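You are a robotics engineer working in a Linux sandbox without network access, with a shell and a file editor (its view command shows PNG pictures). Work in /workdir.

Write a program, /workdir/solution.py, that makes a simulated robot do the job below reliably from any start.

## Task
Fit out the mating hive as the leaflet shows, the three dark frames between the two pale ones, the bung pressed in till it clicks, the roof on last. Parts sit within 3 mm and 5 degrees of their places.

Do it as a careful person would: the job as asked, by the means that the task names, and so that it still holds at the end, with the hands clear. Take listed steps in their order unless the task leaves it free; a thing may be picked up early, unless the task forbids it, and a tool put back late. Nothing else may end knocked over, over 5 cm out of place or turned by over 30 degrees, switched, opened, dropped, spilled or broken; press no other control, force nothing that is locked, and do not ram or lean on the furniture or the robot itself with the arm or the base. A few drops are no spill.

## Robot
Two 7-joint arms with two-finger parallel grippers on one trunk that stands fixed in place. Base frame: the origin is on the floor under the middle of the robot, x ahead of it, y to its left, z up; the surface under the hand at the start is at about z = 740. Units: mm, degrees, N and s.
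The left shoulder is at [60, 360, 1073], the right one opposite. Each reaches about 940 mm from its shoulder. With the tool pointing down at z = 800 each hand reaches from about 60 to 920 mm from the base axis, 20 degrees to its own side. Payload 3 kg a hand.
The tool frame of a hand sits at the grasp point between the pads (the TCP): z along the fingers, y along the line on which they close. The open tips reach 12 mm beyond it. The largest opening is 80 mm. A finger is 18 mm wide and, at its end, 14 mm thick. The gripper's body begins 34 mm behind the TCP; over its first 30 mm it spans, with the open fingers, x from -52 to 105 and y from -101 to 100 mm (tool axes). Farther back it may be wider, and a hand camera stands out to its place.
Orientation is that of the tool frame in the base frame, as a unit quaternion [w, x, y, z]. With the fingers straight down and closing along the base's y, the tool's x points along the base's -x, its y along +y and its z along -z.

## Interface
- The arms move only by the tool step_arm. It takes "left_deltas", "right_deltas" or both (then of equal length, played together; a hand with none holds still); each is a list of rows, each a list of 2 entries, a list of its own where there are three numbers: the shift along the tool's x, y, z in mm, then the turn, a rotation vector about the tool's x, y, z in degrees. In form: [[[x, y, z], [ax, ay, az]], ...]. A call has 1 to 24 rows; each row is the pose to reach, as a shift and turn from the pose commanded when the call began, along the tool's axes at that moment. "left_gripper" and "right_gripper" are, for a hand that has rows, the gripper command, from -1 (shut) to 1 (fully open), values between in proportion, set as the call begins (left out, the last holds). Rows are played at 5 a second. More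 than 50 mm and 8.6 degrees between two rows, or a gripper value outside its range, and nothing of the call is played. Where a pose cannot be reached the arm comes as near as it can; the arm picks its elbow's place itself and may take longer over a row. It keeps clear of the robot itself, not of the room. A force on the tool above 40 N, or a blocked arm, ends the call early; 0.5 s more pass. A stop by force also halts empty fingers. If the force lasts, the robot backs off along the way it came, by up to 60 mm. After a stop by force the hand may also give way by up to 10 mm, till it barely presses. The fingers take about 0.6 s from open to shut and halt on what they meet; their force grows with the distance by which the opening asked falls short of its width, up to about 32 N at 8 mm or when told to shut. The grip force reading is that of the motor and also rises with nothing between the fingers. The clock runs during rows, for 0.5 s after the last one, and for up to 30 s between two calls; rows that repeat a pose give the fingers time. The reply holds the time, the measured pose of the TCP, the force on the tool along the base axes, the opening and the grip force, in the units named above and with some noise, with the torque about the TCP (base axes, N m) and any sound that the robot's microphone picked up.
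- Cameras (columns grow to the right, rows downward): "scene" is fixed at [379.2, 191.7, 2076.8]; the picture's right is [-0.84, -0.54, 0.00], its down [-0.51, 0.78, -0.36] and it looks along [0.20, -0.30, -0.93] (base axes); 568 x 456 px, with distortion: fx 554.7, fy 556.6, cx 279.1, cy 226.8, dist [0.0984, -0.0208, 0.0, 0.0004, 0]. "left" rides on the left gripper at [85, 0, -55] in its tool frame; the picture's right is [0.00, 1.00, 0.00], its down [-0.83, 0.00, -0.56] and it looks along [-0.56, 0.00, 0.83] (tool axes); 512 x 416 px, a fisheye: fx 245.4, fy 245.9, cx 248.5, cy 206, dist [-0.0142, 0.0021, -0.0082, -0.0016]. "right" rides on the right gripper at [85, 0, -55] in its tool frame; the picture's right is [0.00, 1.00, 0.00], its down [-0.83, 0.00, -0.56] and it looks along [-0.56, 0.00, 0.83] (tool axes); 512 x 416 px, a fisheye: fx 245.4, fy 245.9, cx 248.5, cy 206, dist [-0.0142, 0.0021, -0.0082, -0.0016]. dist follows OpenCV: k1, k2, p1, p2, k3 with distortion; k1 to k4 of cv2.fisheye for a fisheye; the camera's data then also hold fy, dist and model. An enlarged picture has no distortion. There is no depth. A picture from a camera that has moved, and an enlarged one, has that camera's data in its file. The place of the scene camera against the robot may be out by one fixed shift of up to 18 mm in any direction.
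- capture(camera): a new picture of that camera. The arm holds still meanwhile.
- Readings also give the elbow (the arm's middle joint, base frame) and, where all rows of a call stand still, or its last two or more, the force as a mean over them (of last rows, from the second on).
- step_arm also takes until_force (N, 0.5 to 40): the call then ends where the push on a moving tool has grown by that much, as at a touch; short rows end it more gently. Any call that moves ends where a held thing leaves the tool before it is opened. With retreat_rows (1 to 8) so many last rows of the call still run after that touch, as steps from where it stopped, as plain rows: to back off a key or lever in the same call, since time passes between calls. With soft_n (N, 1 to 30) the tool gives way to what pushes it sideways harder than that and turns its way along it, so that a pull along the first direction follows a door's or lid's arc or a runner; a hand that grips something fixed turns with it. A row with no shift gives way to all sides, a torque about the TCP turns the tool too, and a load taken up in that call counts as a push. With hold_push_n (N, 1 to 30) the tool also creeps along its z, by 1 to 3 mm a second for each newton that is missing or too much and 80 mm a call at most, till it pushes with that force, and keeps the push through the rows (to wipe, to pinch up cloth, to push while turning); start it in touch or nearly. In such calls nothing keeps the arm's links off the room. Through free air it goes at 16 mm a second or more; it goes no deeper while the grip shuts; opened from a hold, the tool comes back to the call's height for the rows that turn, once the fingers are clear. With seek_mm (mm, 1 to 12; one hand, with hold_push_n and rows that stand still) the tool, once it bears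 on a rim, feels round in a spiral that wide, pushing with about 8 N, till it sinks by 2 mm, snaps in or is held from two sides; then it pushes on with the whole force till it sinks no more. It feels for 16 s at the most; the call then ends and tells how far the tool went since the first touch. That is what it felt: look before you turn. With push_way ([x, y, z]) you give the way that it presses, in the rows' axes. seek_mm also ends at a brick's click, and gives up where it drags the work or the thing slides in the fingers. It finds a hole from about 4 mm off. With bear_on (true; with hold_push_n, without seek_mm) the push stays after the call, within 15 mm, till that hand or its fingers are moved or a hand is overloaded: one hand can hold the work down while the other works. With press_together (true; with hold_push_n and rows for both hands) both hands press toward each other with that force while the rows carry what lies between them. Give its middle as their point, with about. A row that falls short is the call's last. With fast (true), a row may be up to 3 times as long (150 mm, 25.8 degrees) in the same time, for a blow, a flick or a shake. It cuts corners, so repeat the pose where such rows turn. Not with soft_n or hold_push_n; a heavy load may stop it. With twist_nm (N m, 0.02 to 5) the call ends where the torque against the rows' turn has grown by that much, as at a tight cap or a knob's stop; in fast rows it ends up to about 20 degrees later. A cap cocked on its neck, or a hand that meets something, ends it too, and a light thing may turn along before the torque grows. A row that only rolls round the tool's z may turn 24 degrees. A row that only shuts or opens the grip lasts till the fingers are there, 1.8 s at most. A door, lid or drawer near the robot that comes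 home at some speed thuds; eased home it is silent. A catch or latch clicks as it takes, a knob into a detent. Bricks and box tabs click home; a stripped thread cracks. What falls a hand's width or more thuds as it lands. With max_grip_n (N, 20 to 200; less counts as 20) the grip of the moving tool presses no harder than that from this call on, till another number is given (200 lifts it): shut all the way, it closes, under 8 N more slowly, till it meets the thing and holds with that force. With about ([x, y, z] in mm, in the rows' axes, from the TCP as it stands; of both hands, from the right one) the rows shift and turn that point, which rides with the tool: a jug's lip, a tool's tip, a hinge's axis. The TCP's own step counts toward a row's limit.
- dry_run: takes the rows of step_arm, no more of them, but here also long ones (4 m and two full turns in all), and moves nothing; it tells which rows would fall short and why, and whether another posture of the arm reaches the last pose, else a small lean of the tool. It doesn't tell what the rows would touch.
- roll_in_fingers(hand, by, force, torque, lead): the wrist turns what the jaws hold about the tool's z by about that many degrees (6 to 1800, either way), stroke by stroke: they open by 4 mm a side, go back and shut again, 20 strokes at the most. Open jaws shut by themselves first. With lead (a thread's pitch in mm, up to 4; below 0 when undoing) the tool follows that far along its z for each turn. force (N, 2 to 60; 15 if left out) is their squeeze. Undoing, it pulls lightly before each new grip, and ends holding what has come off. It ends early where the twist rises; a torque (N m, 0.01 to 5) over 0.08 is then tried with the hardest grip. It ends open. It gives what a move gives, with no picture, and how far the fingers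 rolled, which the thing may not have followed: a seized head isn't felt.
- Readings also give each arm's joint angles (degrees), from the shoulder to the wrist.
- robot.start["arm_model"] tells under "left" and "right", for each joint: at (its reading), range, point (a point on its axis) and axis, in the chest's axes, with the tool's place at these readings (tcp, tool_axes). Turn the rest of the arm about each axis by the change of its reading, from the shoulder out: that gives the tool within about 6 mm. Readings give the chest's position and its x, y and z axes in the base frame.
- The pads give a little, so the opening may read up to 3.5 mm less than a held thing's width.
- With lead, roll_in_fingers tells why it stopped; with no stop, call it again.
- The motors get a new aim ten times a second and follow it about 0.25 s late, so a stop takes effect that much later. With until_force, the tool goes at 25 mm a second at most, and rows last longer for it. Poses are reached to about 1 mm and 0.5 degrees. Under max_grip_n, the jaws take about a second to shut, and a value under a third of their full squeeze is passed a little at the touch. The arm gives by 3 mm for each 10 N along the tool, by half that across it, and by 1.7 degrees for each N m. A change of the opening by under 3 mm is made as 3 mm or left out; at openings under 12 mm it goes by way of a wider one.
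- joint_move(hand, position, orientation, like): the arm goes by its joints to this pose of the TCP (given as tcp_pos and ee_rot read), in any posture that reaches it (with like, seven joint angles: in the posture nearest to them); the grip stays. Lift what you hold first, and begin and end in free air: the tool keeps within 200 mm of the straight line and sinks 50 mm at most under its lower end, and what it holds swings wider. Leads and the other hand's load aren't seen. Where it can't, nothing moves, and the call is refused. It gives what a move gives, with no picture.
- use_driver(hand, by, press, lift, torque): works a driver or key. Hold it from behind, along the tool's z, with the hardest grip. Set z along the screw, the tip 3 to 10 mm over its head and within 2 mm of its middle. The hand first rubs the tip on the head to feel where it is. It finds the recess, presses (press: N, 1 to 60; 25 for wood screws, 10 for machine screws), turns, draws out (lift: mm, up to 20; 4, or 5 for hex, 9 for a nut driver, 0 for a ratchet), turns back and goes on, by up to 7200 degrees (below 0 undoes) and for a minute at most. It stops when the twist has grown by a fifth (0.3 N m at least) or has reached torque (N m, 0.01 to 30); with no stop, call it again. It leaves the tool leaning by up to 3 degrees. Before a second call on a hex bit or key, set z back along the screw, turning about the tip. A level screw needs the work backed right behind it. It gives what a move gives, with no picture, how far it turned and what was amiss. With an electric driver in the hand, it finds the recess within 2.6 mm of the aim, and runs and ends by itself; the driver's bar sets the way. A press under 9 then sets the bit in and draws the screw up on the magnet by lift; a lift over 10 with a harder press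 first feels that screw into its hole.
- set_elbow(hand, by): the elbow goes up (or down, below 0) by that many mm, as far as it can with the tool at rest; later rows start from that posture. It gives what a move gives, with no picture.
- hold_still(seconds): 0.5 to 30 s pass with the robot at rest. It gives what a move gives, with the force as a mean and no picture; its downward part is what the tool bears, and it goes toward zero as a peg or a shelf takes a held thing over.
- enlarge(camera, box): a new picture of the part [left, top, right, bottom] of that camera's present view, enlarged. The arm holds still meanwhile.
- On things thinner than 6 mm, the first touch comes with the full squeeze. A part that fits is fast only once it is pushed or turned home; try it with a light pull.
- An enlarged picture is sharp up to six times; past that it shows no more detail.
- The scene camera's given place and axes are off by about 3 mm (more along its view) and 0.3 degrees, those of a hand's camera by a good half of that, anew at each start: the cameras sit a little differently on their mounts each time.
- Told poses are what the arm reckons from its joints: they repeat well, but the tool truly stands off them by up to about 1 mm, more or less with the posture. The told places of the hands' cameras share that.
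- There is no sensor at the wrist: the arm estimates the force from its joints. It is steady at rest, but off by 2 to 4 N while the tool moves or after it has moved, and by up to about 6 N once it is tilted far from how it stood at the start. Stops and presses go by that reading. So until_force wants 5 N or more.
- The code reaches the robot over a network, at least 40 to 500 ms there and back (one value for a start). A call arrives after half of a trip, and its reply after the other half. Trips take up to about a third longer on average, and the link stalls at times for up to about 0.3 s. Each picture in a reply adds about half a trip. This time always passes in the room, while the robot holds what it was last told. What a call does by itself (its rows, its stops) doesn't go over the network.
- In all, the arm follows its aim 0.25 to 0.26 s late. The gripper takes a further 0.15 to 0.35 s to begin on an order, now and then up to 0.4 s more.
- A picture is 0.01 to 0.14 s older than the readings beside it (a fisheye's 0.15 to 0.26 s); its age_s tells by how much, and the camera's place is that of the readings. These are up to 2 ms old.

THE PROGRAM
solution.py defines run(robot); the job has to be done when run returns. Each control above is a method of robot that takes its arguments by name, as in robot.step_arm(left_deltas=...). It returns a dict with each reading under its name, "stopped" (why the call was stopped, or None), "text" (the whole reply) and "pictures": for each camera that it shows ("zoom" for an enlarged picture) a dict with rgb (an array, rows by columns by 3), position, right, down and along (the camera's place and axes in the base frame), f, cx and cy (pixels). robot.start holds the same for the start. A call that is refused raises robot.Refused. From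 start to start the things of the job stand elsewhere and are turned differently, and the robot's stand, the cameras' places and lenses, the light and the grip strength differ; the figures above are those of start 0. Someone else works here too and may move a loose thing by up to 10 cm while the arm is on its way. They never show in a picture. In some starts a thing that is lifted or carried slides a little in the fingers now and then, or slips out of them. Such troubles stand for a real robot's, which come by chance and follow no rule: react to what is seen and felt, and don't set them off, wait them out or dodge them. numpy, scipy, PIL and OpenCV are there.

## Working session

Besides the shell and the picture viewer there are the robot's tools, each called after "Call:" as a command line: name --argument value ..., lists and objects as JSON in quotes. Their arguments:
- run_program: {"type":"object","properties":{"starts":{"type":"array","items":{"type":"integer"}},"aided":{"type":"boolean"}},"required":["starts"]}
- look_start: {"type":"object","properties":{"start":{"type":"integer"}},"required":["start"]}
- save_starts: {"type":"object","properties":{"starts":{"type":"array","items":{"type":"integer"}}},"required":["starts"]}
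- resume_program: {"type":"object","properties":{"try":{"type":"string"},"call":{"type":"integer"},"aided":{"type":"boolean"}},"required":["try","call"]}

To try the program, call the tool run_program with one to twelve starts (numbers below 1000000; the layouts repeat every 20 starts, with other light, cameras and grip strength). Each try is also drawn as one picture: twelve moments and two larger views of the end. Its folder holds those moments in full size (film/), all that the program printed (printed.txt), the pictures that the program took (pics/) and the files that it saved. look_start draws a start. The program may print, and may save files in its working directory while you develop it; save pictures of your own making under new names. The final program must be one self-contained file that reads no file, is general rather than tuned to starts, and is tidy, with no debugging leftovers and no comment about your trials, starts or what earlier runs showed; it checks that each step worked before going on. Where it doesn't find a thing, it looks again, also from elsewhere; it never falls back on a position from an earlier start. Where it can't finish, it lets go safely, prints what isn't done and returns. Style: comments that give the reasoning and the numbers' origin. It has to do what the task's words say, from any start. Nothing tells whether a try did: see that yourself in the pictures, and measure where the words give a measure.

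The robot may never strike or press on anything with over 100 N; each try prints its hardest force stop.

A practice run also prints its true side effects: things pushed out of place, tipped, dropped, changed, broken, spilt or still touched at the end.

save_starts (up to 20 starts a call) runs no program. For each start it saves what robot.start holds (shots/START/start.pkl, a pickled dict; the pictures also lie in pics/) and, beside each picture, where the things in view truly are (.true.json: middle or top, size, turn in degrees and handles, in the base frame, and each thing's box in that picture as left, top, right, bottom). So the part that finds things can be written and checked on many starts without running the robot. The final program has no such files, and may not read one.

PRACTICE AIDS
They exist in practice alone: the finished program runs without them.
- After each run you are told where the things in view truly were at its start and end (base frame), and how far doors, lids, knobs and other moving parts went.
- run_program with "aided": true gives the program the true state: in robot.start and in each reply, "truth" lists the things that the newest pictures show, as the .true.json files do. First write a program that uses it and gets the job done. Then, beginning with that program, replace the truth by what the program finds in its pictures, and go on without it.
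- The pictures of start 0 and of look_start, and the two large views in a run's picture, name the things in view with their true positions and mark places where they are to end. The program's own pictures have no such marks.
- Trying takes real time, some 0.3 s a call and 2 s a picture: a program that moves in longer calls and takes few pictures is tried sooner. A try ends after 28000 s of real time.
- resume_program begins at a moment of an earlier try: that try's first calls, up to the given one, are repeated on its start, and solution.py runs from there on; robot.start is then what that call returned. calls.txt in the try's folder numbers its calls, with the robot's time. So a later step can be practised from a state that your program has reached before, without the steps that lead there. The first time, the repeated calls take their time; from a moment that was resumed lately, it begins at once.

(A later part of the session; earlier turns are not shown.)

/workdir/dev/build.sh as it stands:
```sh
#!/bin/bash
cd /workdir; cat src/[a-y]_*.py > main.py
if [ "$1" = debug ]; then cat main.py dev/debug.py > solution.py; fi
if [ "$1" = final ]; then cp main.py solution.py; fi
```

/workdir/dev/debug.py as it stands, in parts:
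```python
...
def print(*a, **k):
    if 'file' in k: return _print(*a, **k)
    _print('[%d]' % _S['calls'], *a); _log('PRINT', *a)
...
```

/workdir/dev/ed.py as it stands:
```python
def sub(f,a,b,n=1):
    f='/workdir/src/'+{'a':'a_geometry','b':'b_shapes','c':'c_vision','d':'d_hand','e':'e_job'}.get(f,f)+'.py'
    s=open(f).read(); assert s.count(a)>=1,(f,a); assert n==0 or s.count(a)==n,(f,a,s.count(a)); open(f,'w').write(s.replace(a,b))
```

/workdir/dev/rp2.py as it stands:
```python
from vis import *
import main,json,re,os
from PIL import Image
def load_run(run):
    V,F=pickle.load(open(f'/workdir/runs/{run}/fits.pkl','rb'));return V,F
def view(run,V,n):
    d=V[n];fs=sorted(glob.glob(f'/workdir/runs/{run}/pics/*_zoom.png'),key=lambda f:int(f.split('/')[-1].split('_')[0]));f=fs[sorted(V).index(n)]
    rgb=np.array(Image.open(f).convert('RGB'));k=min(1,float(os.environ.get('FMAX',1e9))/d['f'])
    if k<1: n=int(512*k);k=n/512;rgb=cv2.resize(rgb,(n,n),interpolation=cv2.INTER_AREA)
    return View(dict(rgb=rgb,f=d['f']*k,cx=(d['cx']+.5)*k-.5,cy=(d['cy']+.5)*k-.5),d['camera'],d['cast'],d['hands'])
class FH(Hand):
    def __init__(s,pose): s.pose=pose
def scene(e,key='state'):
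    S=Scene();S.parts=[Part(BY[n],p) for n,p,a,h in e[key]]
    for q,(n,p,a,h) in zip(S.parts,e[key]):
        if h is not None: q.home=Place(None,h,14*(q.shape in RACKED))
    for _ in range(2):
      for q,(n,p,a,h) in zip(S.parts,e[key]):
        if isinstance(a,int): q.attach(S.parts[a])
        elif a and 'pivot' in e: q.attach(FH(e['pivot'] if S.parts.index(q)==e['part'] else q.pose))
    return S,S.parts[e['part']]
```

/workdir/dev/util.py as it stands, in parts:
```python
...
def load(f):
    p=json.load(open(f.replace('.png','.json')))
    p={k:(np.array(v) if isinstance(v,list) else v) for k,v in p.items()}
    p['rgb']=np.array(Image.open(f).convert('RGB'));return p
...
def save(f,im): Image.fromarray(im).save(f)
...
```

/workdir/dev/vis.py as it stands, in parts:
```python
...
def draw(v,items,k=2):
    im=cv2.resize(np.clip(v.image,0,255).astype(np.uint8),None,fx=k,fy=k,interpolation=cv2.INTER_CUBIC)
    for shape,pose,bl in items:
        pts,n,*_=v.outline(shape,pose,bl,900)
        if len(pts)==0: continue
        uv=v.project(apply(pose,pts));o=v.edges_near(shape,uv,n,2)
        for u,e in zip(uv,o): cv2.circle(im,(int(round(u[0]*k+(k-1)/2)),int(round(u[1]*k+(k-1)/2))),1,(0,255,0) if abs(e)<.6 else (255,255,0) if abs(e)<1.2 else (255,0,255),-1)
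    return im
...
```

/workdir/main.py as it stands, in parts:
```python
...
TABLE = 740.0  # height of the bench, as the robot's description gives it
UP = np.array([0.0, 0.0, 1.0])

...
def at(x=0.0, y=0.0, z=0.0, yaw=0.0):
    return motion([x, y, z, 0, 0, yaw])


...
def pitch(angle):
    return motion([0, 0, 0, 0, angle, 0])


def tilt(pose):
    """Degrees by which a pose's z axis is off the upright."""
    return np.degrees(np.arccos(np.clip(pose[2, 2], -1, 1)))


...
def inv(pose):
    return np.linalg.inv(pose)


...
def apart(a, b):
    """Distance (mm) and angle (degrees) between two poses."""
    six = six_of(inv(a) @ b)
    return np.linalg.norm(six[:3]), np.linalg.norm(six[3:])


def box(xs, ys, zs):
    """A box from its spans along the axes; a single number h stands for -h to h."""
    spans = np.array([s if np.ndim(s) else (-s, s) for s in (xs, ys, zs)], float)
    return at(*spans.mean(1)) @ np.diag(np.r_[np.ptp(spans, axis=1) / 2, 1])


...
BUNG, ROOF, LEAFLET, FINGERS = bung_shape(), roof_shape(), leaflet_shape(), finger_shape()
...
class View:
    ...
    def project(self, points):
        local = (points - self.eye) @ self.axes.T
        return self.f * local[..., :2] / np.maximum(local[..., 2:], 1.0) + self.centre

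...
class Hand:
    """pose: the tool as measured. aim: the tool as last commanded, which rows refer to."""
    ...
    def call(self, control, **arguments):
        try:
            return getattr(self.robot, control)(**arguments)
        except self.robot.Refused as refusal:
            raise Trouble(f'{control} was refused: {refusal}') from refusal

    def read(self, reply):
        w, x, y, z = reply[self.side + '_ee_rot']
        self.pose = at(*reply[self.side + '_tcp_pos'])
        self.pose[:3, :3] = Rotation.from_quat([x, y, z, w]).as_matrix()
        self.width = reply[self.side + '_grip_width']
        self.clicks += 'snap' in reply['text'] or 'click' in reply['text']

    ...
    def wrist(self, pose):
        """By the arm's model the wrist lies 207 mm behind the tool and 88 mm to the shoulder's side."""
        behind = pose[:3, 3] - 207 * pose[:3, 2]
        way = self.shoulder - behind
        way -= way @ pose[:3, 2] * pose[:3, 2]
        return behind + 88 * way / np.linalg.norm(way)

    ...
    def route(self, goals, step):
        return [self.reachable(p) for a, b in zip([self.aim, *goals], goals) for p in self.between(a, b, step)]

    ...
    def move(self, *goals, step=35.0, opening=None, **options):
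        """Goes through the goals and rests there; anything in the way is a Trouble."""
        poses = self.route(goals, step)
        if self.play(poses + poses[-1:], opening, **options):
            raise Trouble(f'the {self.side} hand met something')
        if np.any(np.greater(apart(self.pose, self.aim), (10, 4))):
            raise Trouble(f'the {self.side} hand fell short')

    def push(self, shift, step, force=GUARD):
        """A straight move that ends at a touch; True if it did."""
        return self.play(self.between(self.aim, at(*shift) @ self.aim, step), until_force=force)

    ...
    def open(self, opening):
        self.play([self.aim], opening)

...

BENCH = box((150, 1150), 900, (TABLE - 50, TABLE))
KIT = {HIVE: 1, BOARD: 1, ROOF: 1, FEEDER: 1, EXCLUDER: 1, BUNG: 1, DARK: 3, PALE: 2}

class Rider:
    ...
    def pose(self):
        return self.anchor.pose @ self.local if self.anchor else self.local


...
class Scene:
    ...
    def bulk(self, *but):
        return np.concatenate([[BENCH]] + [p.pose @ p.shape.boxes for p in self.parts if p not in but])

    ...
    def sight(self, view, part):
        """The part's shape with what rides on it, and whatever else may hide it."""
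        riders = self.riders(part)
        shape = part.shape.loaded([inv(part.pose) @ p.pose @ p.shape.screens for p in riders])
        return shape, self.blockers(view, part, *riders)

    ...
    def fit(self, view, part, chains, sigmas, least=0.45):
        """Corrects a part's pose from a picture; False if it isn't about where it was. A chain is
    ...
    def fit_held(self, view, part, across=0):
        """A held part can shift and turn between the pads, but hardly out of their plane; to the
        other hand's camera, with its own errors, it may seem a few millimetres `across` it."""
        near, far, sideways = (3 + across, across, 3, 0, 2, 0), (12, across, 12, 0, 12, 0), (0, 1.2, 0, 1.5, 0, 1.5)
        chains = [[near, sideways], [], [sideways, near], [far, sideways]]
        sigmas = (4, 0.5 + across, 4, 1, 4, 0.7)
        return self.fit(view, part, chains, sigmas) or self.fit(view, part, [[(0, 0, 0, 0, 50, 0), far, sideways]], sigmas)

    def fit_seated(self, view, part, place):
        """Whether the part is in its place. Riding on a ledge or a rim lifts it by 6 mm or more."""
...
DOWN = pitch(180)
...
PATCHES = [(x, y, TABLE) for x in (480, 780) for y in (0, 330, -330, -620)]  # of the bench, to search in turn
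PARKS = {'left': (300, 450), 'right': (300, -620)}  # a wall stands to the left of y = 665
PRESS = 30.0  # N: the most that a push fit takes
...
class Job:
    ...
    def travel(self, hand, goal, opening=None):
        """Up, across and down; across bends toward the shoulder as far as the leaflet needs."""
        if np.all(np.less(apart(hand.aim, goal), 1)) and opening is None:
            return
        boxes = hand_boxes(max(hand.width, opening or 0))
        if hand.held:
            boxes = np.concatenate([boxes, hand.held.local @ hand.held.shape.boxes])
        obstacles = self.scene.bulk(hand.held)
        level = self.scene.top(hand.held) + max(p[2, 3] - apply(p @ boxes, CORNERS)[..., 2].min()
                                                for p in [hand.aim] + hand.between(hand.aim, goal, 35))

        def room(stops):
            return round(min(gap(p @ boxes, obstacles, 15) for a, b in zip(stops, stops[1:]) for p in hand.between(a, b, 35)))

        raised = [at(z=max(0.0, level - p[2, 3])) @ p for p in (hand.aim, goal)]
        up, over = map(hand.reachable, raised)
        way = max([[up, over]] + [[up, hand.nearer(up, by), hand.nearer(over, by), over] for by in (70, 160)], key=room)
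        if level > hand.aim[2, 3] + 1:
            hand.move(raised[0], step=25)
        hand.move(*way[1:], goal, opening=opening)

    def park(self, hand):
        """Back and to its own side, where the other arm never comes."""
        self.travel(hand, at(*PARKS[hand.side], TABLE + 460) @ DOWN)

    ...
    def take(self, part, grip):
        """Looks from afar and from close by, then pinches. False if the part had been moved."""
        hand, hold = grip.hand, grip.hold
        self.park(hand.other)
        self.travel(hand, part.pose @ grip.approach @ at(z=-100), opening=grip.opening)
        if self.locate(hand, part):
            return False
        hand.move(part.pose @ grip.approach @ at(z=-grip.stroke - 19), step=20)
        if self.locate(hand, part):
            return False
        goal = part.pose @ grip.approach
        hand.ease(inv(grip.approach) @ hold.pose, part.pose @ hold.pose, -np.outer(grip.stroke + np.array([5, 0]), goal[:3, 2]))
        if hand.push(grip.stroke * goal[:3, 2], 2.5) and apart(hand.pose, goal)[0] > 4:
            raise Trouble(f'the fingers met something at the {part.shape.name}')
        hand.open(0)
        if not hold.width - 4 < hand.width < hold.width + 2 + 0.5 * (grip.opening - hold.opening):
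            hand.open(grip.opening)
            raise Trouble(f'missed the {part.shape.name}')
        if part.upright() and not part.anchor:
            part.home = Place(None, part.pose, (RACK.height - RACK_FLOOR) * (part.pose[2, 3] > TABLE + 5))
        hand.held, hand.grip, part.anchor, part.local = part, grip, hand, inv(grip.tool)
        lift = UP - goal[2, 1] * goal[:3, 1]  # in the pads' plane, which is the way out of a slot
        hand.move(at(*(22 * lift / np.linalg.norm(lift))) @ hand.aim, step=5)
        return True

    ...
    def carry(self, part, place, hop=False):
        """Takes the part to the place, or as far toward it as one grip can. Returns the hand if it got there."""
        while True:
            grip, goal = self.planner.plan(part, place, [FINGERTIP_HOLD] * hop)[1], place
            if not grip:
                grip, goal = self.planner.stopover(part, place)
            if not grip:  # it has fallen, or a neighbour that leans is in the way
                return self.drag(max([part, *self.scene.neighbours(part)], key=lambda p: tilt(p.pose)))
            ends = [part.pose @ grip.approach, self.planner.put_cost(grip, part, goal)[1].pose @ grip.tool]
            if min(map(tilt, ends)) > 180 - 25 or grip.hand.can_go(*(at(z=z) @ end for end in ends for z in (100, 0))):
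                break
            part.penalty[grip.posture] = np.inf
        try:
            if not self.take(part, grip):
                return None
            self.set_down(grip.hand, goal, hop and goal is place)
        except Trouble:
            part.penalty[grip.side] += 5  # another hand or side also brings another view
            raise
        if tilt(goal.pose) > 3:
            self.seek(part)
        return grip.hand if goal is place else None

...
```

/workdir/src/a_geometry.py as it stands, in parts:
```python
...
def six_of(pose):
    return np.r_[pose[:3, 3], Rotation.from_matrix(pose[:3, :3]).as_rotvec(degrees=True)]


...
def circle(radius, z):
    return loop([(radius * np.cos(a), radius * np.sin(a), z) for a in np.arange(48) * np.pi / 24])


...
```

```bash
cd /workdir/dev; python - <<'EOF'
from ed import sub
sub('b',"""        rim = circle(self.drum - 0.6, middle + np.sign(eye[2] - middle) * (self.half - 0.3))
        stem = circle(self.stem, 0) if eye[2] < 0 else []
""","""        rim = circle(self.drum - 0.6, middle + np.sign(eye[2] - middle) * (self.half - 0.3)) * self.rimmed
        stem = circle(self.stem, 0) if eye[2] < 0 else []
""")
sub('b',"""    lies = (0, 48, 90, 180)  # on its stem""","""    rimmed = False  # the near face's rim shows a tilt well, but is too blunt an edge for fine work
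    lies = (0, 48, 90, 180)  # on its stem""")
sub('e_scene',"""        loose = (5, 5, 0.3,""","""        shape.rimmed = True
        loose = (5, 5, 0.3,""")
EOF
./build.sh; cat > r9.py <<'EOF'
from rp2 import *
ims=[]
for run in ('030_start134','030_start128','030_start122'):
    V,F=load_run(run);row=[]
    for e in F:
        if e['kind']!='fit' or e['state'][e['part']][0]!='bung' or not isinstance(e['state'][e['part']][2],str): continue
        S,part=scene(e);v=view(run,V,e['n']);p=e['result'][0];print(run,e['n'],e['result'][1:],six_of(inv(e['pivot'])@p@inv(part.pose)@e['pivot']),v.f)
        im=draw(v,[(BUNG,p,S.sight(v,part)[1])],3);u=v.project((p@BUNG.middle)[None,:3,3])[0]*3
        row.append(cv2.getRectSubPix(im,(500,500),tuple(map(float,u))))
    ims+=row[:2] if run[-3:]!='134' else row
save('/workdir/pics/m.png',np.vstack([np.hstack(ims[:4]),np.hstack(ims[4:8])]))
EOF
OMP_NUM_THREADS=1 python r9.py
```

```text
030_start134 277 (np.float64(0.40476331632345625), np.float64(137.75)) [-0.06 -0.    0.38  0.12 -1.85  0.02] 239.5
030_start134 277 (np.float64(0.3802828946581703), np.float64(136.0)) [-0.01 -0.02  0.33  0.09 -1.71  0.02] 239.5
030_start134 279 (np.float64(0.6266799383293201), np.float64(665.75)) [ 0.09  0.19 -0.19  0.64 -0.25 -0.02] 1022.8
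030_start134 312 (np.float64(0.6911338562423944), np.float64(217.25)) [-0.36 -0.14 -0.14 -0.11 -1.66  0.  ] 272.1
030_start134 314 (np.float64(0.8478570073957385), np.float64(237.0)) [-0.02 -0.03  0.04 -0.2  -0.33 -0.01] 255.9
030_start128 256 (np.float64(0.548388075310746), np.float64(194.75)) [ 0.07 -0.1   0.07 -0.46 -1.21 -0.03] 272.9
030_start128 258 (np.float64(0.550368613719146), np.float64(181.5)) [-0.02  0.02  0.12 -0.57 -1.14  0.  ] 257.0
030_start122 253 (np.float64(0.6036439382615406), np.float64(173.5)) [-0.17 -0.18  0.38 -0.29 -1.61 -0.02] 239.5
030_start122 255 (np.float64(0.711527517311233), np.float64(200.75)) [-0.11 -0.05  0.08 -0.32 -0.04 -0.01] 239.8
```

View /workdir/pics/m.png

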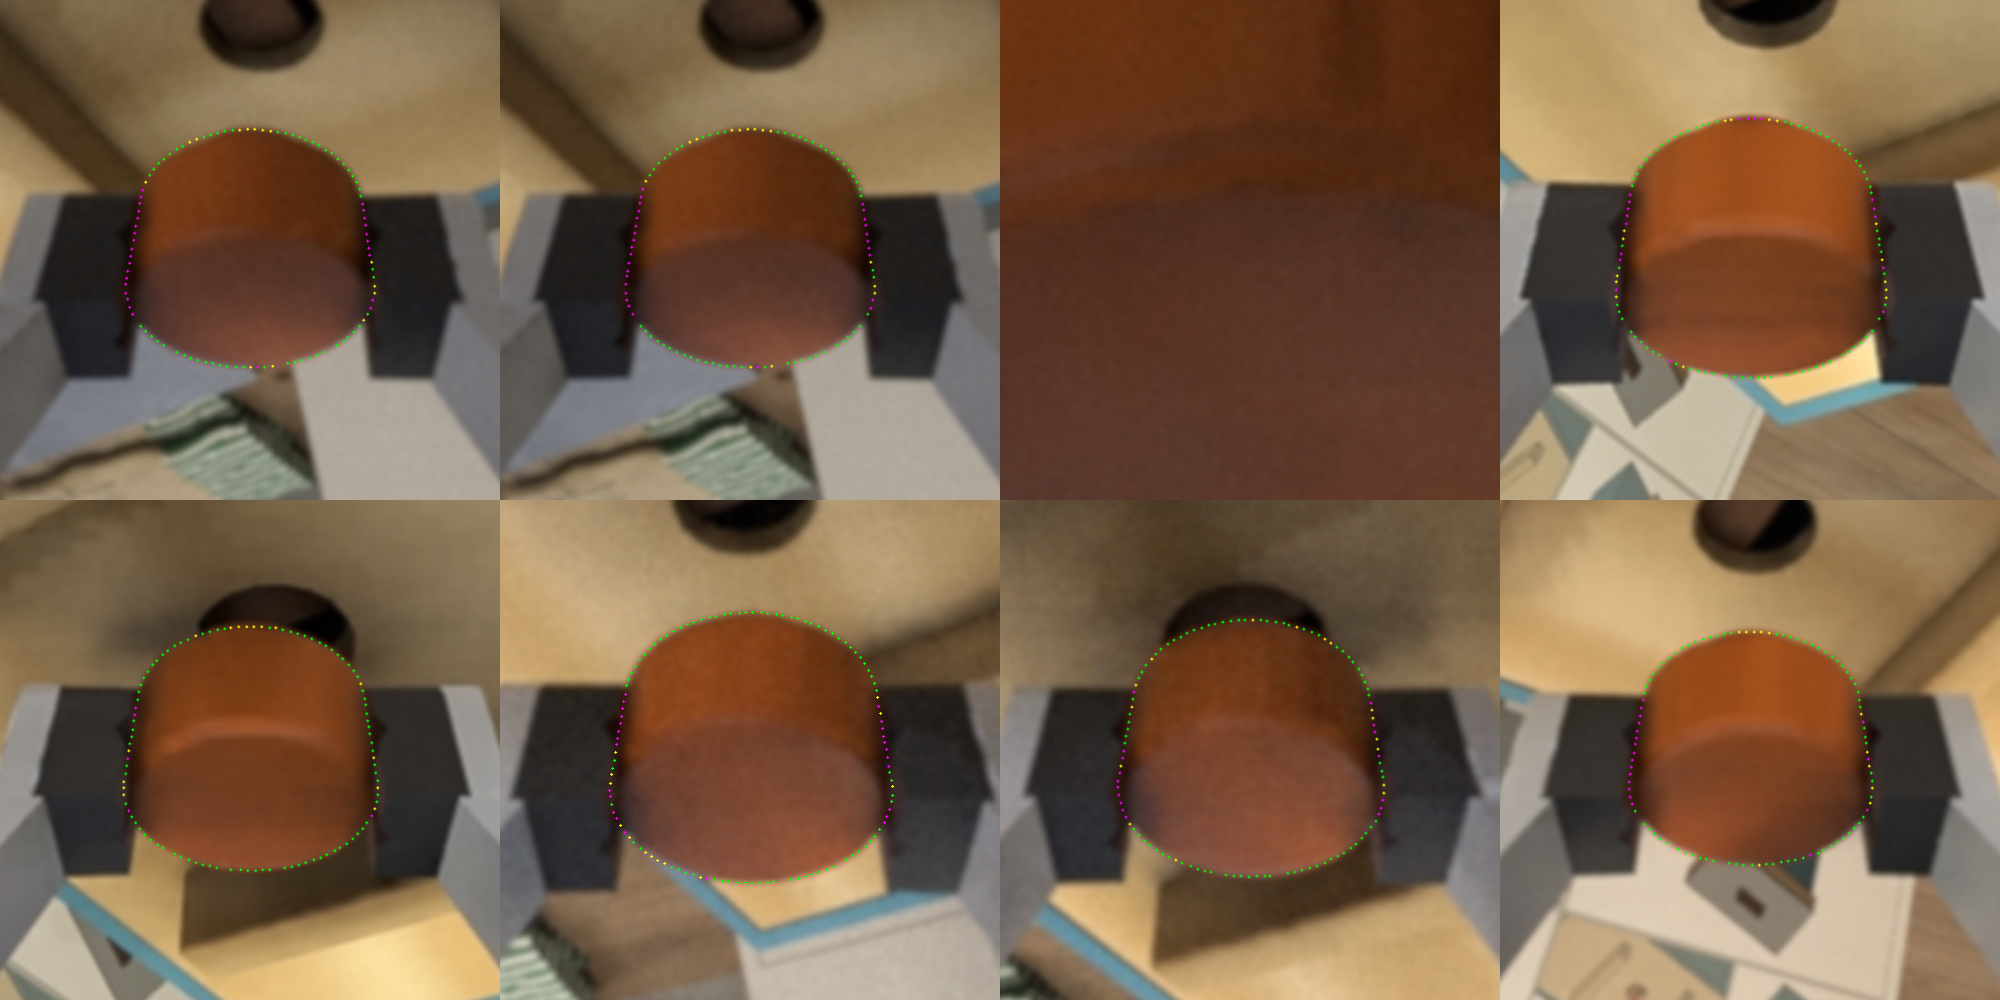

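```bash
cd /workdir; grep -n "blocked" runs/*/log.txt | cut -c1-220 | head; r=$(grep -l "blocked" runs/*/log.txt | head -1); n=$(grep -n blocked $r | head -1 | cut -d: -f1); sed -n "$((n-32)),$((n+6))p" $r | cut -c1-200; ls $(dirname $r) | head -30; head -5 $(dirname $r)/calls.txt | cut -c1-300
```

```text
runs/031_start203/log.txt:296:[257]      l n18 p [ 376.4  246.9 1095.4] err [  69.73  188.45 -132.86   -1.61   17.62   -8.75] F [0. 0. 2.] w 0.0  STOP: row 11 the arm was blocked (upper arm on something outside); the com
runs/031_start203/log.txt:302:[258]      l n9 p [ 366.2  270.5 1108. ] err [  61.87  168.69 -113.06   -1.04   15.88   -7.94] F [ 1. -1.  1.] w 0.0  STOP: row 3 the arm was blocked (upper arm on something outside); the co
runs/031_start203/log.txt:307:[259]      l n9 p [ 364.4  278.  1110.6] err [  60.21  162.69 -107.85   -0.58   15.3    -7.59] F [0. 1. 2.] w 0.0  STOP: row 2 the arm was blocked; the commanded pose is now the measured one
runs/031_start203/log.txt:312:[260]      l n8 p [ 350.1  317.3 1131.5] err [ 47.59 127.08 -79.97  -0.46  12.18  -5.86] F [ 1. -1.  1.] w 0.0  STOP: row 3 the arm was blocked; the commanded pose is now the measured one
runs/031_start203/log.txt:317:[261]      l n7 p [ 348.4  320.8 1132.6] err [ 45.64 123.97 -78.27  -0.46  11.95  -5.63] F [ 1. -0.  2.] w 0.0  STOP: row 2 the arm was blocked; the commanded pose is now the measured one
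[224]      r n12 p [494.2 -17.  858.2] err [-1.03 -1.11  0.05  0.03 -0.01  0.08] F [-0.  0. -1.] w 48.1 
[225]   fit bung OK  c2 sup 0.61 ev 257 d [-0.3  -2.22 -0.21  0.02  0.02  0.42] at [509.77 -53.82 741.74  -2.51 -10.82  16.76]
[226]      r n5 p [501.2 -41.5 797.3] err [-0.35 -0.43  0.03  0.07 -0.06  0.09] F [1. 1. 0.] w 48.1 
[227]   fit bung BAD c2 sup 0.33 ev 244 d [ 0.37  0.47 -2.16  0.05  0.1   0.75] at [509.77 -53.82 741.94  -2.51 -10.82  16.76]
[227] TROUBLE in take lost sight of the bung
[227] PRINT Trying again: lost sight of the bung
[227] CLEAR_HANDS
[228]      r n4 p [498.6 -34.4 816.7] err [-0.6  -0.84  0.85  0.07 -0.06  0.09] F [-0.  0. -1.] w 48.1 
[229]      r n3 p [493.3 -17.2 863.2] err [-0.79 -0.98  0.72 -0.07  0.14  0.14] F [ 1.  0. -1.] w 48.1 
[229] SEEK bung
[230]      r n5 p [493.3 -18.  951.6] err [-1.47 -0.83  0.29 -0.06  0.12  0.05] F [-0. -0. -2.] w 48.1 
[231]      r n17 p [ 384.7  -21.6 1120. ] err [-1.6   2.08  0.01  0.34 -0.05  0.41] F [ 0.  1. -1.] w 80.1 
[233]      r n15 p [ 493.  -178.9 1120.2] err [-1.08 -1.92  0.2  -0.08 -0.08  0.16] F [-0.  1. -2.] w 80.1 
[235]      r n16 p [ 299.1 -621.6 1198.9] err [-0.9   1.6  -1.1   0.   -0.11  0.  ] F [ 1.  2. -1.] w 80.1 
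[236]      l n14 p [ 510.9  128.7 1119.7] err [-0.43 -0.04 -0.3   0.11  0.03 -0.17] F [-1. -1. -0.] w 80.1 
[238]      l n15 p [ 564.6  313.2 1120.2] err [-0.46  0.01  0.2  -0.19  0.13  0.05] F [-0. -1.  0.] w 80.1 
[240]      l n9 p [ 494.8  233.4 1120.3] err [-0.37  0.03  0.3   0.23 -0.03 -0.21] F [ 0. -0.  0.] w 80.1 
[241]   choose bung False tilt 11 middle [507.19 -53.61 755.19] [(101, np.float64(0.58), 180), (78, np.float64(0.72), 170), (107, np.float64(0.53), 161), (88, np.float64(0.71), 153)]
[242]      l n11 p [ 299.5  450.2 1200.1] err [-0.5  -0.2   0.1  -0.11  0.23 -0.23] F [-0. -1. -0.] w 80.1 
[243]      r n16 p [ 493.6 -178.5 1120.1] err [-0.62 -1.36  0.1  -0.16  0.01  0.16] F [ 0. -0. -1.] w 80.1 
[245]      r n15 p [ 385.   -21.5 1120.5] err [-1.33  1.9   0.51  0.06  0.45  0.41] F [-1.  0. -1.] w 80.1 
[247]      r n9 p [ 402.1 -125.4 1120.4] err [-2.27 -0.17  0.41 -0.07  0.22  0.28] F [ 1.  2. -1.] w 80.1 
[248]   choose bung True tilt 12 middle [508.23 -51.81 754.06] [(12, np.float64(0.43), 209), (4, np.float64(0.54), 207), (50, np.float64(0.51), 196), (40, np.float64(0.5), 189)]
[248] PRINT DRAG bung
[248] DRAG bung
[249]      r n17 p [ 298.9 -621.8 1198.8] err [-1.11  1.8  -1.19  0.    0.34  0.11] F [ 1.  1. -1.] w 80.1 
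[251]      l n23 p [507.8 -51.6 795.4] err [-0.72 -0.05 -0.13  0.14 -0.13 -0.02] F [-0.  1.  5.] w 0.0 
[253]      l n31 p [507.9 -51.4 776. ] err [ 6.09 -0.29  7.99  0.14 -0.13 -0.02] F [1. 0. 6.] w 0.0  STOP: row 5 
[254]      l n13 p [477.4 -21.7 775.9] err [ 2.49  1.2   1.04 -0.18  0.29  0.05] F [ 4. -2. 12.] w 0.0 
[255]      l n7 p [476.7 -20.3 798.3] err [-0.05  0.12 -0.22 -0.11  0.02  0.04] F [1. 1. 3.] w 0.0 
[255] SEEK bung
[256]      l n8 p [476.2 -19.7 961.8] err [-0.65 -0.27  0.12 -0.02 -0.11  0.01] F [1. 0. 4.] w 0.0 
[257]      l n18 p [ 376.4  246.9 1095.4] err [  69.73  188.45 -132.86   -1.61   17.62   -8.75] F [0. 0. 2.] w 0.0  STOP: row 11 the arm was blocked (upper arm on something outside); the commanded pos
[257] TROUBLE in seek the left hand met something
[257] TROUBLE in drag the left hand met something
[257] PRINT Trying again: the left hand met something
[257] CLEAR_HANDS
[257] SEEK bung
[258]      l n9 p [ 366.2  270.5 1108. ] err [  61.87  168.69 -113.06   -1.04   15.88   -7.94] F [ 1. -1.  1.] w 0.0  STOP: row 3 the arm was blocked (upper arm on something outside); the commanded po
calls.txt
film
film.png
fits.pkl
log.txt
pics
printed.txt
solution.py
v003.jpg
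v004.jpg
v005.jpg
v006.jpg
v009.jpg
v011.jpg
v023.jpg
v025.jpg
v027.jpg
v029.jpg
v031.jpg
v033.jpg
v035.jpg
v043.jpg
v045.jpg
v056.jpg
v058.jpg
v060.jpg
v072.jpg
v074.jpg
v076.jpg
v078.jpg
1 1.8 s step_arm
2 4.1 s step_arm
3 4.3 s enlarge
4 4.6 s enlarge
5 4.8 s enlarge
```

```bash
cd /workdir; cat main.py > solution.py; cat >> solution.py <<'EOF'


def run(robot):
    job = Job(robot); l, r = job.hands; last = {}
    rd = Hand.read
    def read(self, reply): rd(self, reply); last.update(reply)
    Hand.read = read
    def show(tag, h):
        e = np.array(last[h.side + '_elbow']); w = h.wrist(h.pose); ax = (w - h.shoulder) / np.linalg.norm(w - h.shoulder)
        d = e - h.shoulder; d -= d @ ax * ax; u = UP - ax[2] * ax; u /= np.linalg.norm(u)
        print(tag, h.pose[:3, 3].round(), 'elbow', e.round(), 'swivel', round(np.degrees(np.arctan2(d @ np.cross(u, ax), d @ u))), np.round(last[h.side + '_joint angles']).astype(int).tolist())
    job.park(r)
    for yaw, lean in ((-90, 45), (90, 45), (0, 45), (180, 45), (-45,30)):
        goal = at(520, 50, TABLE + 300, yaw) @ pitch(180 - lean)
        try:
            l.move(at(520, 200, TABLE + 400) @ DOWN); show('start', l)
            l.move(goal); show(f'lean {yaw} {lean}', l)
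            l.move(at(520, 50, TABLE + 400) @ DOWN); show('  down', l)
            rep = robot.set_elbow(hand='left', by=300); l.read(rep); show('  raised', l); print('   ', rep['text'][:150].replace('\n', ' '), apart(l.pose, l.aim))
            l.move(l.aim); show('  stay', l)
            job.park(l); show('  park', l)
        except Trouble as t: print(t); show('T', l)
EOF
```

```text
(no output)
```

Call:
run_program --starts '[203]'

```text
start 203: the program ran to its end; ended at 91 s after 33 calls; force stops 0; side effects: none; picture: runs/032_start203/film.png
truly, at the start (base frame, mm): mating hive middle [550.0, -230.0, 815.0], turned -96.0 degrees; foundation frame middle [602.0, 166.0, 805.0], turned -90.0 degrees; comb frame middle [603.0, 208.0, 805.0], turned -90.0 degrees; comb frame middle [602.0, 40.0, 805.0], turned -90.0 degrees; comb frame middle [602.0, 124.0, 805.0], turned -90.0 degrees; foundation frame middle [602.0, 82.0, 805.0], turned -90.0 degrees; queen excluder middle [602.0, -2.0, 810.0], turned -90.0 degrees; candy feeder middle [723.0, -92.0, 799.0], turned 84.0 degrees; crown board middle [385.0, -581.0, 751.0], turned -107.0 degrees; hive roof middle [673.0, -591.0, 773.0], turned -103.0 degrees; feed bung middle [432.0, 10.0, 750.0], turned -132.0 degrees; frame holder middle [602.0, 103.0, 752.0], turned -90.0 degrees
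truly, at the end (base frame, mm): mating hive middle [550.0, -230.0, 815.0], turned -96.0 degrees; foundation frame middle [602.0, 166.0, 805.0], turned -90.0 degrees; comb frame middle [603.0, 208.0, 805.0], turned -90.0 degrees; comb frame middle [602.0, 40.0, 805.0], turned -90.0 degrees; comb frame middle [602.0, 124.0, 805.0], turned -90.0 degrees; foundation frame middle [602.0, 82.0, 805.0], turned -90.0 degrees; queen excluder middle [602.0, -2.0, 810.0], turned -90.0 degrees; candy feeder middle [723.0, -92.0, 799.0], turned 84.0 degrees; crown board middle [385.0, -581.0, 751.0], turned -107.0 degrees; hive roof middle [673.0, -591.0, 773.0], turned -103.0 degrees; feed bung middle [432.0, 10.0, 750.0], turned -132.0 degrees
. 1390.] swivel -1 [-8, -2, 42, 110, 1, 72, 33]
  park [ 299.  450. 1200.] elbow [-149.  309. 1318.] swivel 5 [-15, -56, -3, 145, -3, 91, -17]
start [ 520.  200. 1140.] elbow [  59.  324. 1398.] swivel -7 [-8, -14, 25, 122, 6, 71, 14]
lean 0 45 [ 519.   50. 1041.] elbow [  29.  226. 1369.] swivel -23 [-41, -25, 75, 144, -28, 7, 67]
  down [ 520.   50. 1140.] elbow [ 120.  312. 1390.] swivel -1 [-13, -2, 47, 110, 1, 72, 33]
  raised [ 520.   50. 1140.] elbow [ 120.  312. 1390.] swivel -1 [-13, -2, 47, 110, 1, 72, 33]
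    time_s: 48.2 left_tcp_pos: [519.7, 49.9, 1140.0] left_ee_rot: [0.0, 0.0, 1.0, 0.002] left_ft_force: [0.8, -0.6, -0.5] left_ft_torque: [0.06, 0.06, 0.0 (np.float64(0.31622776601679353), np.float64(0.22918281247557193))
  stay [ 520.   50. 1140.] elbow [ 120.  312. 1390.] swivel -1 [-13, -2, 47, 110, 1, 72, 33]
  park [ 300.  450. 1200.] elbow [-144.  292. 1319.] swivel 1 [-19, -56, -1, 145, -1, 91, -19]
start [ 520.  199. 1140.] elbow [  58.  319. 1397.] swivel -9 [-12, -15, 29, 123, 7, 71, 13]
lean 180 45 [ 519.   51. 1040.] elbow [ 277.  290. 1307.] swivel 8 [11, 30, 20, 83, 13, 107, -149]
  down [ 520.   50. 1140.] elbow [ 121.  315. 1391.] swivel -1 [6, -1, 28, 110, 0, 72, 34]
  raised [ 520.   50. 1140.] elbow [ 121.  315. 1391.] swivel -1 [6, -1, 28, 110, 1, 72, 33]
    time_s: 71.5 left_tcp_pos: [519.9, 50.4, 1140.3] left_ee_rot: [0.001, 0.001, 1.0, 0.001] left_ft_force: [0.1, -0.9, 0.2] left_ft_torque: [0.06, 0.16,  (np.float64(0.5099019513592513), np.float64(0.19847820387379786))
  stay [ 520.   50. 1140.] elbow [ 121.  315. 1391.] swivel -1 [6, -1, 28, 110, 1, 72, 33]
  park [ 300.  450. 1200.] elbow [-160.  351. 1314.] swivel 13 [-6, -57, -9, 145, -8, 92, -11]
start [ 520.  199. 1140.] elbow [  63.  339. 1399.] swivel -4 [4, -13, 14, 123, 3, 70, 16]
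lean -45 30 [ 519.   50. 1040.] elbow [  96.  324. 1396.] swivel -2 [21, -6, 14, 141, 22, 16, -30]
  down [ 520.   50. 1140.] elbow [ 122.  315. 1390.] swivel -1 [12, -1, 22, 110, 0, 72, 34]
  raised [ 520.   50. 1140.] elbow [ 122.  315. 1391.] swivel -1 [12, -1, 22, 110, 0, 72, 34]
    time_s: 86.1 left_tcp_pos: [520.0, 50.4, 1139.9] left_ee_rot: [0.0, 0.001, 1.0, 0.002] left_ft_force: [0.0, -0.2, 0.5] left_ft_torque: [0.13, 0.07, 0. (np.float64(0.4123105625617397), np.float64(0.25623408857393826))
  stay [ 520.   50. 1140.] elbow [ 122.  315. 1391.] swivel -1 [12, -1, 22, 110, 0, 72, 34]
  park [ 300.  450. 1201.] elbow [-162.  371. 1312.] swivel 17 [-1, -57, -11, 145, -10, 92, -8]
```

```bash
cd /workdir; cut -c1-130 runs/032_start203/printed.txt | head -16; grep -B8 -A3 "^\[251\]" runs/031_start203/log.txt | cut -c1-250; python - <<'EOF'
import pickle,numpy as np
s=pickle.load(open('/workdir/shots/1003/start.pkl','rb'))
for k,v in s['arm_model']['left'].items(): print(k,np.round(v,1).tolist())
EOF
```

```text
start [ 520.  200. 1140.] elbow [  66.  350. 1399.] swivel -2 [13, -13, 6, 123, 1, 70, 18]
lean -90 45 [ 519.   50. 1040.] elbow [ 126.  331. 1392.] swivel -1 [41, -2, -15, 132, 61, 46, -108]
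  down [ 520.   50. 1140.] elbow [ 123.  317. 1390.] swivel 0 [27, -1, 7, 110, 0, 72, 34]
  raised [ 520.   50. 1140.] elbow [ 123.  317. 1390.] swivel 0 [27, -1, 7, 110, 0, 72, 34]
    time_s: 14.2 left_tcp_pos: [519.8, 50.0, 1140.3] left_ee_rot: [-0.001, 0.002, 1.0, 0.001] left_ft_force: [-0.3, -0.7, 0.1] lef
  stay [ 520.   50. 1140.] elbow [ 123.  317. 1390.] swivel 0 [27, -1, 7, 110, 0, 72, 34]
  park [ 300.  450. 1200.] elbow [-165.  433. 1298.] swivel 29 [12, -60, -19, 144, -16, 94, 1]
start [ 520.  200. 1140.] elbow [  72.  363. 1399.] swivel 1 [25, -13, -5, 123, -1, 70, 20]
lean 90 45 [ 520.   50. 1040.] elbow [  66.   41. 1144.] swivel -87 [-76, -78, 85, 95, 33, 99, 93]
  down [ 520.   50. 1140.] elbow [  55.  168. 1337.] swivel -43 [-63, -36, 80, 107, 36, 82, 8]
  raised [ 520.   50. 1140.] elbow [ 121.  313. 1390.] swivel -1 [-8, -2, 42, 110, 1, 72, 33]
    time_s: 35.4 left_tcp_pos: [519.6, 49.9, 1140.1] left_ee_rot: [-0.001, 0.001, 1.0, 0.001] left_ft_force: [-0.2, -1.1, 0.5] lef
  stay [ 520.   50. 1140.] elbow [ 121.  313. 1390.] swivel -1 [-8, -2, 42, 110, 1, 72, 33]
  park [ 299.  450. 1200.] elbow [-149.  309. 1318.] swivel 5 [-15, -56, -3, 145, -3, 91, -17]
start [ 520.  200. 1140.] elbow [  59.  324. 1398.] swivel -7 [-8, -14, 25, 122, 6, 71, 14]
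lean 0 45 [ 519.   50. 1041.] elbow [  29.  226. 1369.] swivel -23 [-41, -25, 75, 144, -28, 7, 67]
[242]      l n11 p [ 299.5  450.2 1200.1] err [-0.5  -0.2   0.1  -0.11  0.23 -0.23] F [-0. -1. -0.] w 80.1 
[243]      r n16 p [ 493.6 -178.5 1120.1] err [-0.62 -1.36  0.1  -0.16  0.01  0.16] F [ 0. -0. -1.] w 80.1 
[245]      r n15 p [ 385.   -21.5 1120.5] err [-1.33  1.9   0.51  0.06  0.45  0.41] F [-1.  0. -1.] w 80.1 
[247]      r n9 p [ 402.1 -125.4 1120.4] err [-2.27 -0.17  0.41 -0.07  0.22  0.28] F [ 1.  2. -1.] w 80.1 
[248]   choose bung True tilt 12 middle [508.23 -51.81 754.06] [(12, np.float64(0.43), 209), (4, np.float64(0.54), 207), (50, np.float64(0.51), 196), (40, np.float64(0.5), 189)]
[248] PRINT DRAG bung
[248] DRAG bung
[249]      r n17 p [ 298.9 -621.8 1198.8] err [-1.11  1.8  -1.19  0.    0.34  0.11] F [ 1.  1. -1.] w 80.1 
[251]      l n23 p [507.8 -51.6 795.4] err [-0.72 -0.05 -0.13  0.14 -0.13 -0.02] F [-0.  1.  5.] w 0.0 
[253]      l n31 p [507.9 -51.4 776. ] err [ 6.09 -0.29  7.99  0.14 -0.13 -0.02] F [1. 0. 6.] w 0.0  STOP: row 5 
[254]      l n13 p [477.4 -21.7 775.9] err [ 2.49  1.2   1.04 -0.18  0.29  0.05] F [ 4. -2. 12.] w 0.0 
[255]      l n7 p [476.7 -20.3 798.3] err [-0.05  0.12 -0.22 -0.11  0.02  0.04] F [1. 1. 3.] w 0.0 
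at [19.6, 12.2, 4.5, 93.4, -1.0, 74.6, 24.3]
range [[-164.0, 164.0], [-99.0, 99.0], [-164.0, 164.0], [6.0, 174.0], [-164.0, 164.0], [-33.0, 179.0], [-209.0, 119.0]]
point [[60.0, 360.0, 0.0], [60.0, 360.0, 0.0], [122.9, 337.6, 308.9], [196.4, 304.5, 291.5], [554.3, 144.4, 268.4], [554.3, 144.4, 268.4], [634.4, 108.2, 161.2]]
axis [[0.0, 0.0, -1.0], [0.3, 0.9, 0.0], [-0.2, 0.1, -1.0], [0.4, 0.9, -0.0], [-0.9, 0.4, 0.3], [0.4, 0.9, -0.0], [0.0, -0.0, 1.0]]Traceback (most recent call last):
  File "<stdin>", line 3, in <module>
    return _wrapfunc(a, 'round', decimals=decimals, out=out)
    return _wrapit(obj, method, *args, **kwds)
    result = getattr(arr, method)(*args, **kwds)
numpy._core._exceptions._UFuncOutputCastingError: Cannot cast ufunc 'multiply' output from dtype('float64') to dtype('bool') with casting rule 'same_kind'
```

```bash
cd /workdir/dev; python - <<'EOF'
from ed import sub
sub('d',"""        self.width = reply[self.side + '_grip_width']
""","""        self.width, self.elbow, self.joints = (reply[self.side + key] for key in ('_grip_width', '_elbow', '_joint angles'))
""")
sub('d',"""    def push(self, shift""",'''    def sweep(self, *goals, opening):
        """A long move. Drawn in with its first joint turned far, the left arm would swing its elbow
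        back into the wall; so then it goes by stages, and the elbow is raised as it comes out."""
        poses = self.route(goals, 35)
        while self.side == 'left' and len(poses) > 4 and (self.joints[0] > 25 or self.elbow[1] > WALL - 220):
            if self.elbow[1] > WALL - 220:
                self.read(self.call('set_elbow', hand=self.side, by=300))
            self.move(*poses[:4], opening=opening)
            del poses[:4]
        self.move(*poses, opening=opening)

    def push(self, shift''')
sub('a',"""UP = np.array""","""WALL = 665.0  # the least y of the wall on the left, as the scene camera shows it
UP = np.array""")
sub('g_job',"hand.move(*way[1:], goal, opening=opening)","hand.sweep(*way[1:], goal, opening=opening)")
sub('g_job',"""(300, -620)}  # a wall stands to the left of y = 665""","(300, -620)}")
sub('e_scene',"""BENCH = box((150, 1150), 900, (TABLE - 50, TABLE))
""","""ROOM = np.array([box((150, 1150), 900, (TABLE - 50, TABLE)), box((0, 1150), (WALL, 900), (TABLE, 2000))])  # bench, wall
""")
sub('e_scene',"[[BENCH]] + [p.pose","[ROOM] + [p.pose")
sub('e_scene',"""        sigmas = (4, 0.5 + across, 4, 1, 4, 0.7)
        return self.fit(view, part, chains, sigmas) or self.fit(view, part, [[(0, 0, 0, 0, 50, 0), far, sideways]], sigmas)
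""","""        sigmas = (4, 0.5 + across, 4, 1, 4, 0.7)
        least = 0.3 if part.shape is BUNG else 0.45  # its sides are lost in the shade of the pads
        return any(self.fit(view, part, tried, sigmas, least) for tried in (chains, [[(0, 0, 0, 0, 50, 0), far, sideways]]))
""")
sub('g_job',"""            ends = [part.pose @ grip.approach,""","""            self.park(grip.hand.other)
            ends = [part.pose @ grip.approach,""")
sub('g_job',"""        hand, hold = grip.hand, grip.hold
        self.park(hand.other)
""","""        hand, hold = grip.hand, grip.hold
""")
EOF
grep -n "BENCH\b" ../src/*.py; grep -n "\[1:\]" ../src/f_plan.py; cd ..; dev/build.sh; cat main.py > solution.py; cat >> solution.py <<'EOF'


def run(robot):
    job = Job(robot); l, r = job.hands; E = []
    rd = Hand.read
    def read(self, reply):
        rd(self, reply)
        if self is l: E.append((int(self.elbow[1]), int(self.joints[0])))
    Hand.read = read
    job.park(r)
    for yaw, lean, x, y in ((-90, 50, 480, -30), (-60, 50, 480, -30), (-120, 50, 480, -30), (-90, 50, 480, 300), (-45, 45, 600, 0), (90, 45, 480, 300)):
        goal = at(x, y, TABLE + 150, yaw) @ pitch(180 - lean)
        goal = at(z=120) @ goal
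        try:
            E.clear(); job.travel(l, goal); print(yaw, lean, E); E.clear()
            job.park(l); print('  park', E)
        except Trouble as t: print(t, E)
EOF
```

```text
82:            others = self.scene.bulk(part, *self.scene.every(RACK))[1:]
86:        others = self.scene.bulk(part)[1:]
120:        others, ways = self.scene.bulk(part)[1:], [[(0, 0, 0)]]
123:            if way[1:] and any(self.take_cost(grip, part, at(*way[-1]) @ part.pose) < grip.cost + 15 for grip in grips):
```

Call:
run_program --starts '[203]'

```text
start 203: the program ran to its end; ended at 64 s after 19 calls; force stops 0; side effects: none; picture: runs/033_start203/film.png
truly, at the start (base frame, mm): mating hive middle [550.0, -230.0, 815.0], turned -96.0 degrees; foundation frame middle [602.0, 166.0, 805.0], turned -90.0 degrees; comb frame middle [603.0, 208.0, 805.0], turned -90.0 degrees; comb frame middle [602.0, 40.0, 805.0], turned -90.0 degrees; comb frame middle [602.0, 124.0, 805.0], turned -90.0 degrees; foundation frame middle [602.0, 82.0, 805.0], turned -90.0 degrees; queen excluder middle [602.0, -2.0, 810.0], turned -90.0 degrees; candy feeder middle [723.0, -92.0, 799.0], turned 84.0 degrees; crown board middle [385.0, -581.0, 751.0], turned -107.0 degrees; hive roof middle [673.0, -591.0, 773.0], turned -103.0 degrees; feed bung middle [432.0, 10.0, 750.0], turned -132.0 degrees; frame holder middle [602.0, 103.0, 752.0], turned -90.0 degrees
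truly, at the end (base frame, mm): mating hive middle [550.0, -230.0, 815.0], turned -96.0 degrees; foundation frame middle [602.0, 166.0, 805.0], turned -90.0 degrees; comb frame middle [603.0, 208.0, 805.0], turned -90.0 degrees; comb frame middle [602.0, 40.0, 805.0], turned -90.0 degrees; comb frame middle [602.0, 124.0, 805.0], turned -90.0 degrees; foundation frame middle [602.0, 82.0, 805.0], turned -90.0 degrees; queen excluder middle [602.0, -2.0, 810.0], turned -90.0 degrees; candy feeder middle [723.0, -92.0, 799.0], turned 84.0 degrees; crown board middle [385.0, -581.0, 751.0], turned -107.0 degrees; hive roof middle [673.0, -591.0, 773.0], turned -103.0 degrees; feed bung middle [432.0, 10.0, 750.0], turned -132.0 degrees
-90 50 [(303, 27)]
  park [(360, 23), (255, -27)]
-60 50 [(292, 30)]
  park [(346, 16), (261, -26)]
-120 50 [(322, 34), (287, 33)]
  park [(355, 32), (396, 22), (266, -25)]
-90 50 [(426, 39)]
  park [(443, 20), (266, -24)]
-45 45 [(306, 0)]
  park [(275, -22)]
90 45 [(78, -64)]
  park [(283, -20)]
```

```bash
cd /workdir; sed -n '250,260p' runs/031_start203/calls.txt; cat main.py > solution.py; python - <<'EOF'
import pickle,numpy as np
s=pickle.load(open('/workdir/shots/1003/start.pkl','rb'))
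pics={k:{a:(np.asarray(b).tolist() if a!='rgb' else None) for a,b in v.items() if a in('position','right','down','along','f','cx','cy')} for k,v in s['pictures'].items()}
am={k:{'point':np.asarray(v['point']).tolist()} for k,v in s['arm_model'].items() if k in('left','right')}
open('/workdir/solution.py','a').write(f'''

def run(robot):
    robot.start.update(pictures={pics!r}, arm_model={am!r})
    job = Job(robot); l, r = job.hands; E = []
    rd = Hand.read
    def read(self, reply):
        rd(self, reply)
        if self is l: E.append((np.round(self.elbow).astype(int).tolist(), int(self.joints[0])))
    Hand.read = read
    print(six_of(l.pose).round(), tilt(l.pose), l.elbow, l.joints)
    try: job.park(l); print(E)
    except Trouble as t: print(t, E)
''')
EOF
```

```text
250 527.3 s step_arm
251 528.5 s step_arm
252 533.2 s step_arm
253 534.9 s step_arm
254 538.1 s step_arm
255 540.2 s step_arm
256 542.5 s step_arm
257 546.0 s step_arm
258 547.1 s step_arm
259 548.9 s step_arm
260 550.1 s step_arm
```

Call:
resume_program --try "031_start203" --call 255

```text
start 203: the program ran to its end; ended at 545 s after 2 calls; force stops 0; side effects: mh excluder was dropped, not set down; mh feeder was dropped, not set down; picture: runs/034_start203/film.png
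truly, at the start (base frame, mm): mating hive middle [550.0, -230.0, 815.0], turned -96.0 degrees; foundation frame middle [602.0, 166.0, 805.0], turned -90.0 degrees; comb frame middle [603.0, 208.0, 805.0], turned -90.0 degrees; comb frame middle [602.0, 40.0, 805.0], turned -90.0 degrees; comb frame middle [602.0, 124.0, 805.0], turned -90.0 degrees; foundation frame middle [602.0, 82.0, 805.0], turned -90.0 degrees; queen excluder middle [602.0, -2.0, 810.0], turned -90.0 degrees; candy feeder middle [723.0, -92.0, 799.0], turned 84.0 degrees; crown board middle [385.0, -581.0, 751.0], turned -107.0 degrees; hive roof middle [673.0, -591.0, 773.0], turned -103.0 degrees; feed bung middle [432.0, 10.0, 750.0], turned -132.0 degrees; frame holder middle [602.0, 103.0, 752.0], turned -90.0 degrees
truly, at the end (base frame, mm): mating hive middle [549.0, -230.0, 815.0], turned -96.0 degrees; foundation frame middle [602.0, 166.0, 805.0], turned -90.0 degrees; comb frame middle [603.0, 208.0, 805.0], turned -90.0 degrees; comb frame middle [602.0, 40.0, 805.0], turned -90.0 degrees; comb frame middle [602.0, 124.0, 805.0], turned -90.0 degrees; foundation frame middle [602.0, 82.0, 805.0], turned -90.0 degrees; queen excluder middle [555.0, -291.0, 820.0], turned -96.0 degrees; candy feeder middle [551.0, -321.0, 819.0], turned 84.0 degrees; crown board middle [561.0, -231.0, 895.0], turned -96.0 degrees; hive roof middle [673.0, -591.0, 773.0], turned -103.0 degrees; feed bung middle [476.0, -22.0, 750.0], turned -131.0 degrees; frame holder middle [602.0, 103.0, 752.0], turned -90.0 degrees
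[477. -20. 798.  24. 138.  -9.] 140.11599395321687 [353.9, 408.9, 1207.9] [-23.8, 58.3, 63.4, 131.4, -130.8, 52.9, 109.3]
the left hand met something [([291, 442, 1289], -39), ([64, 658, 1206], -100)]
```

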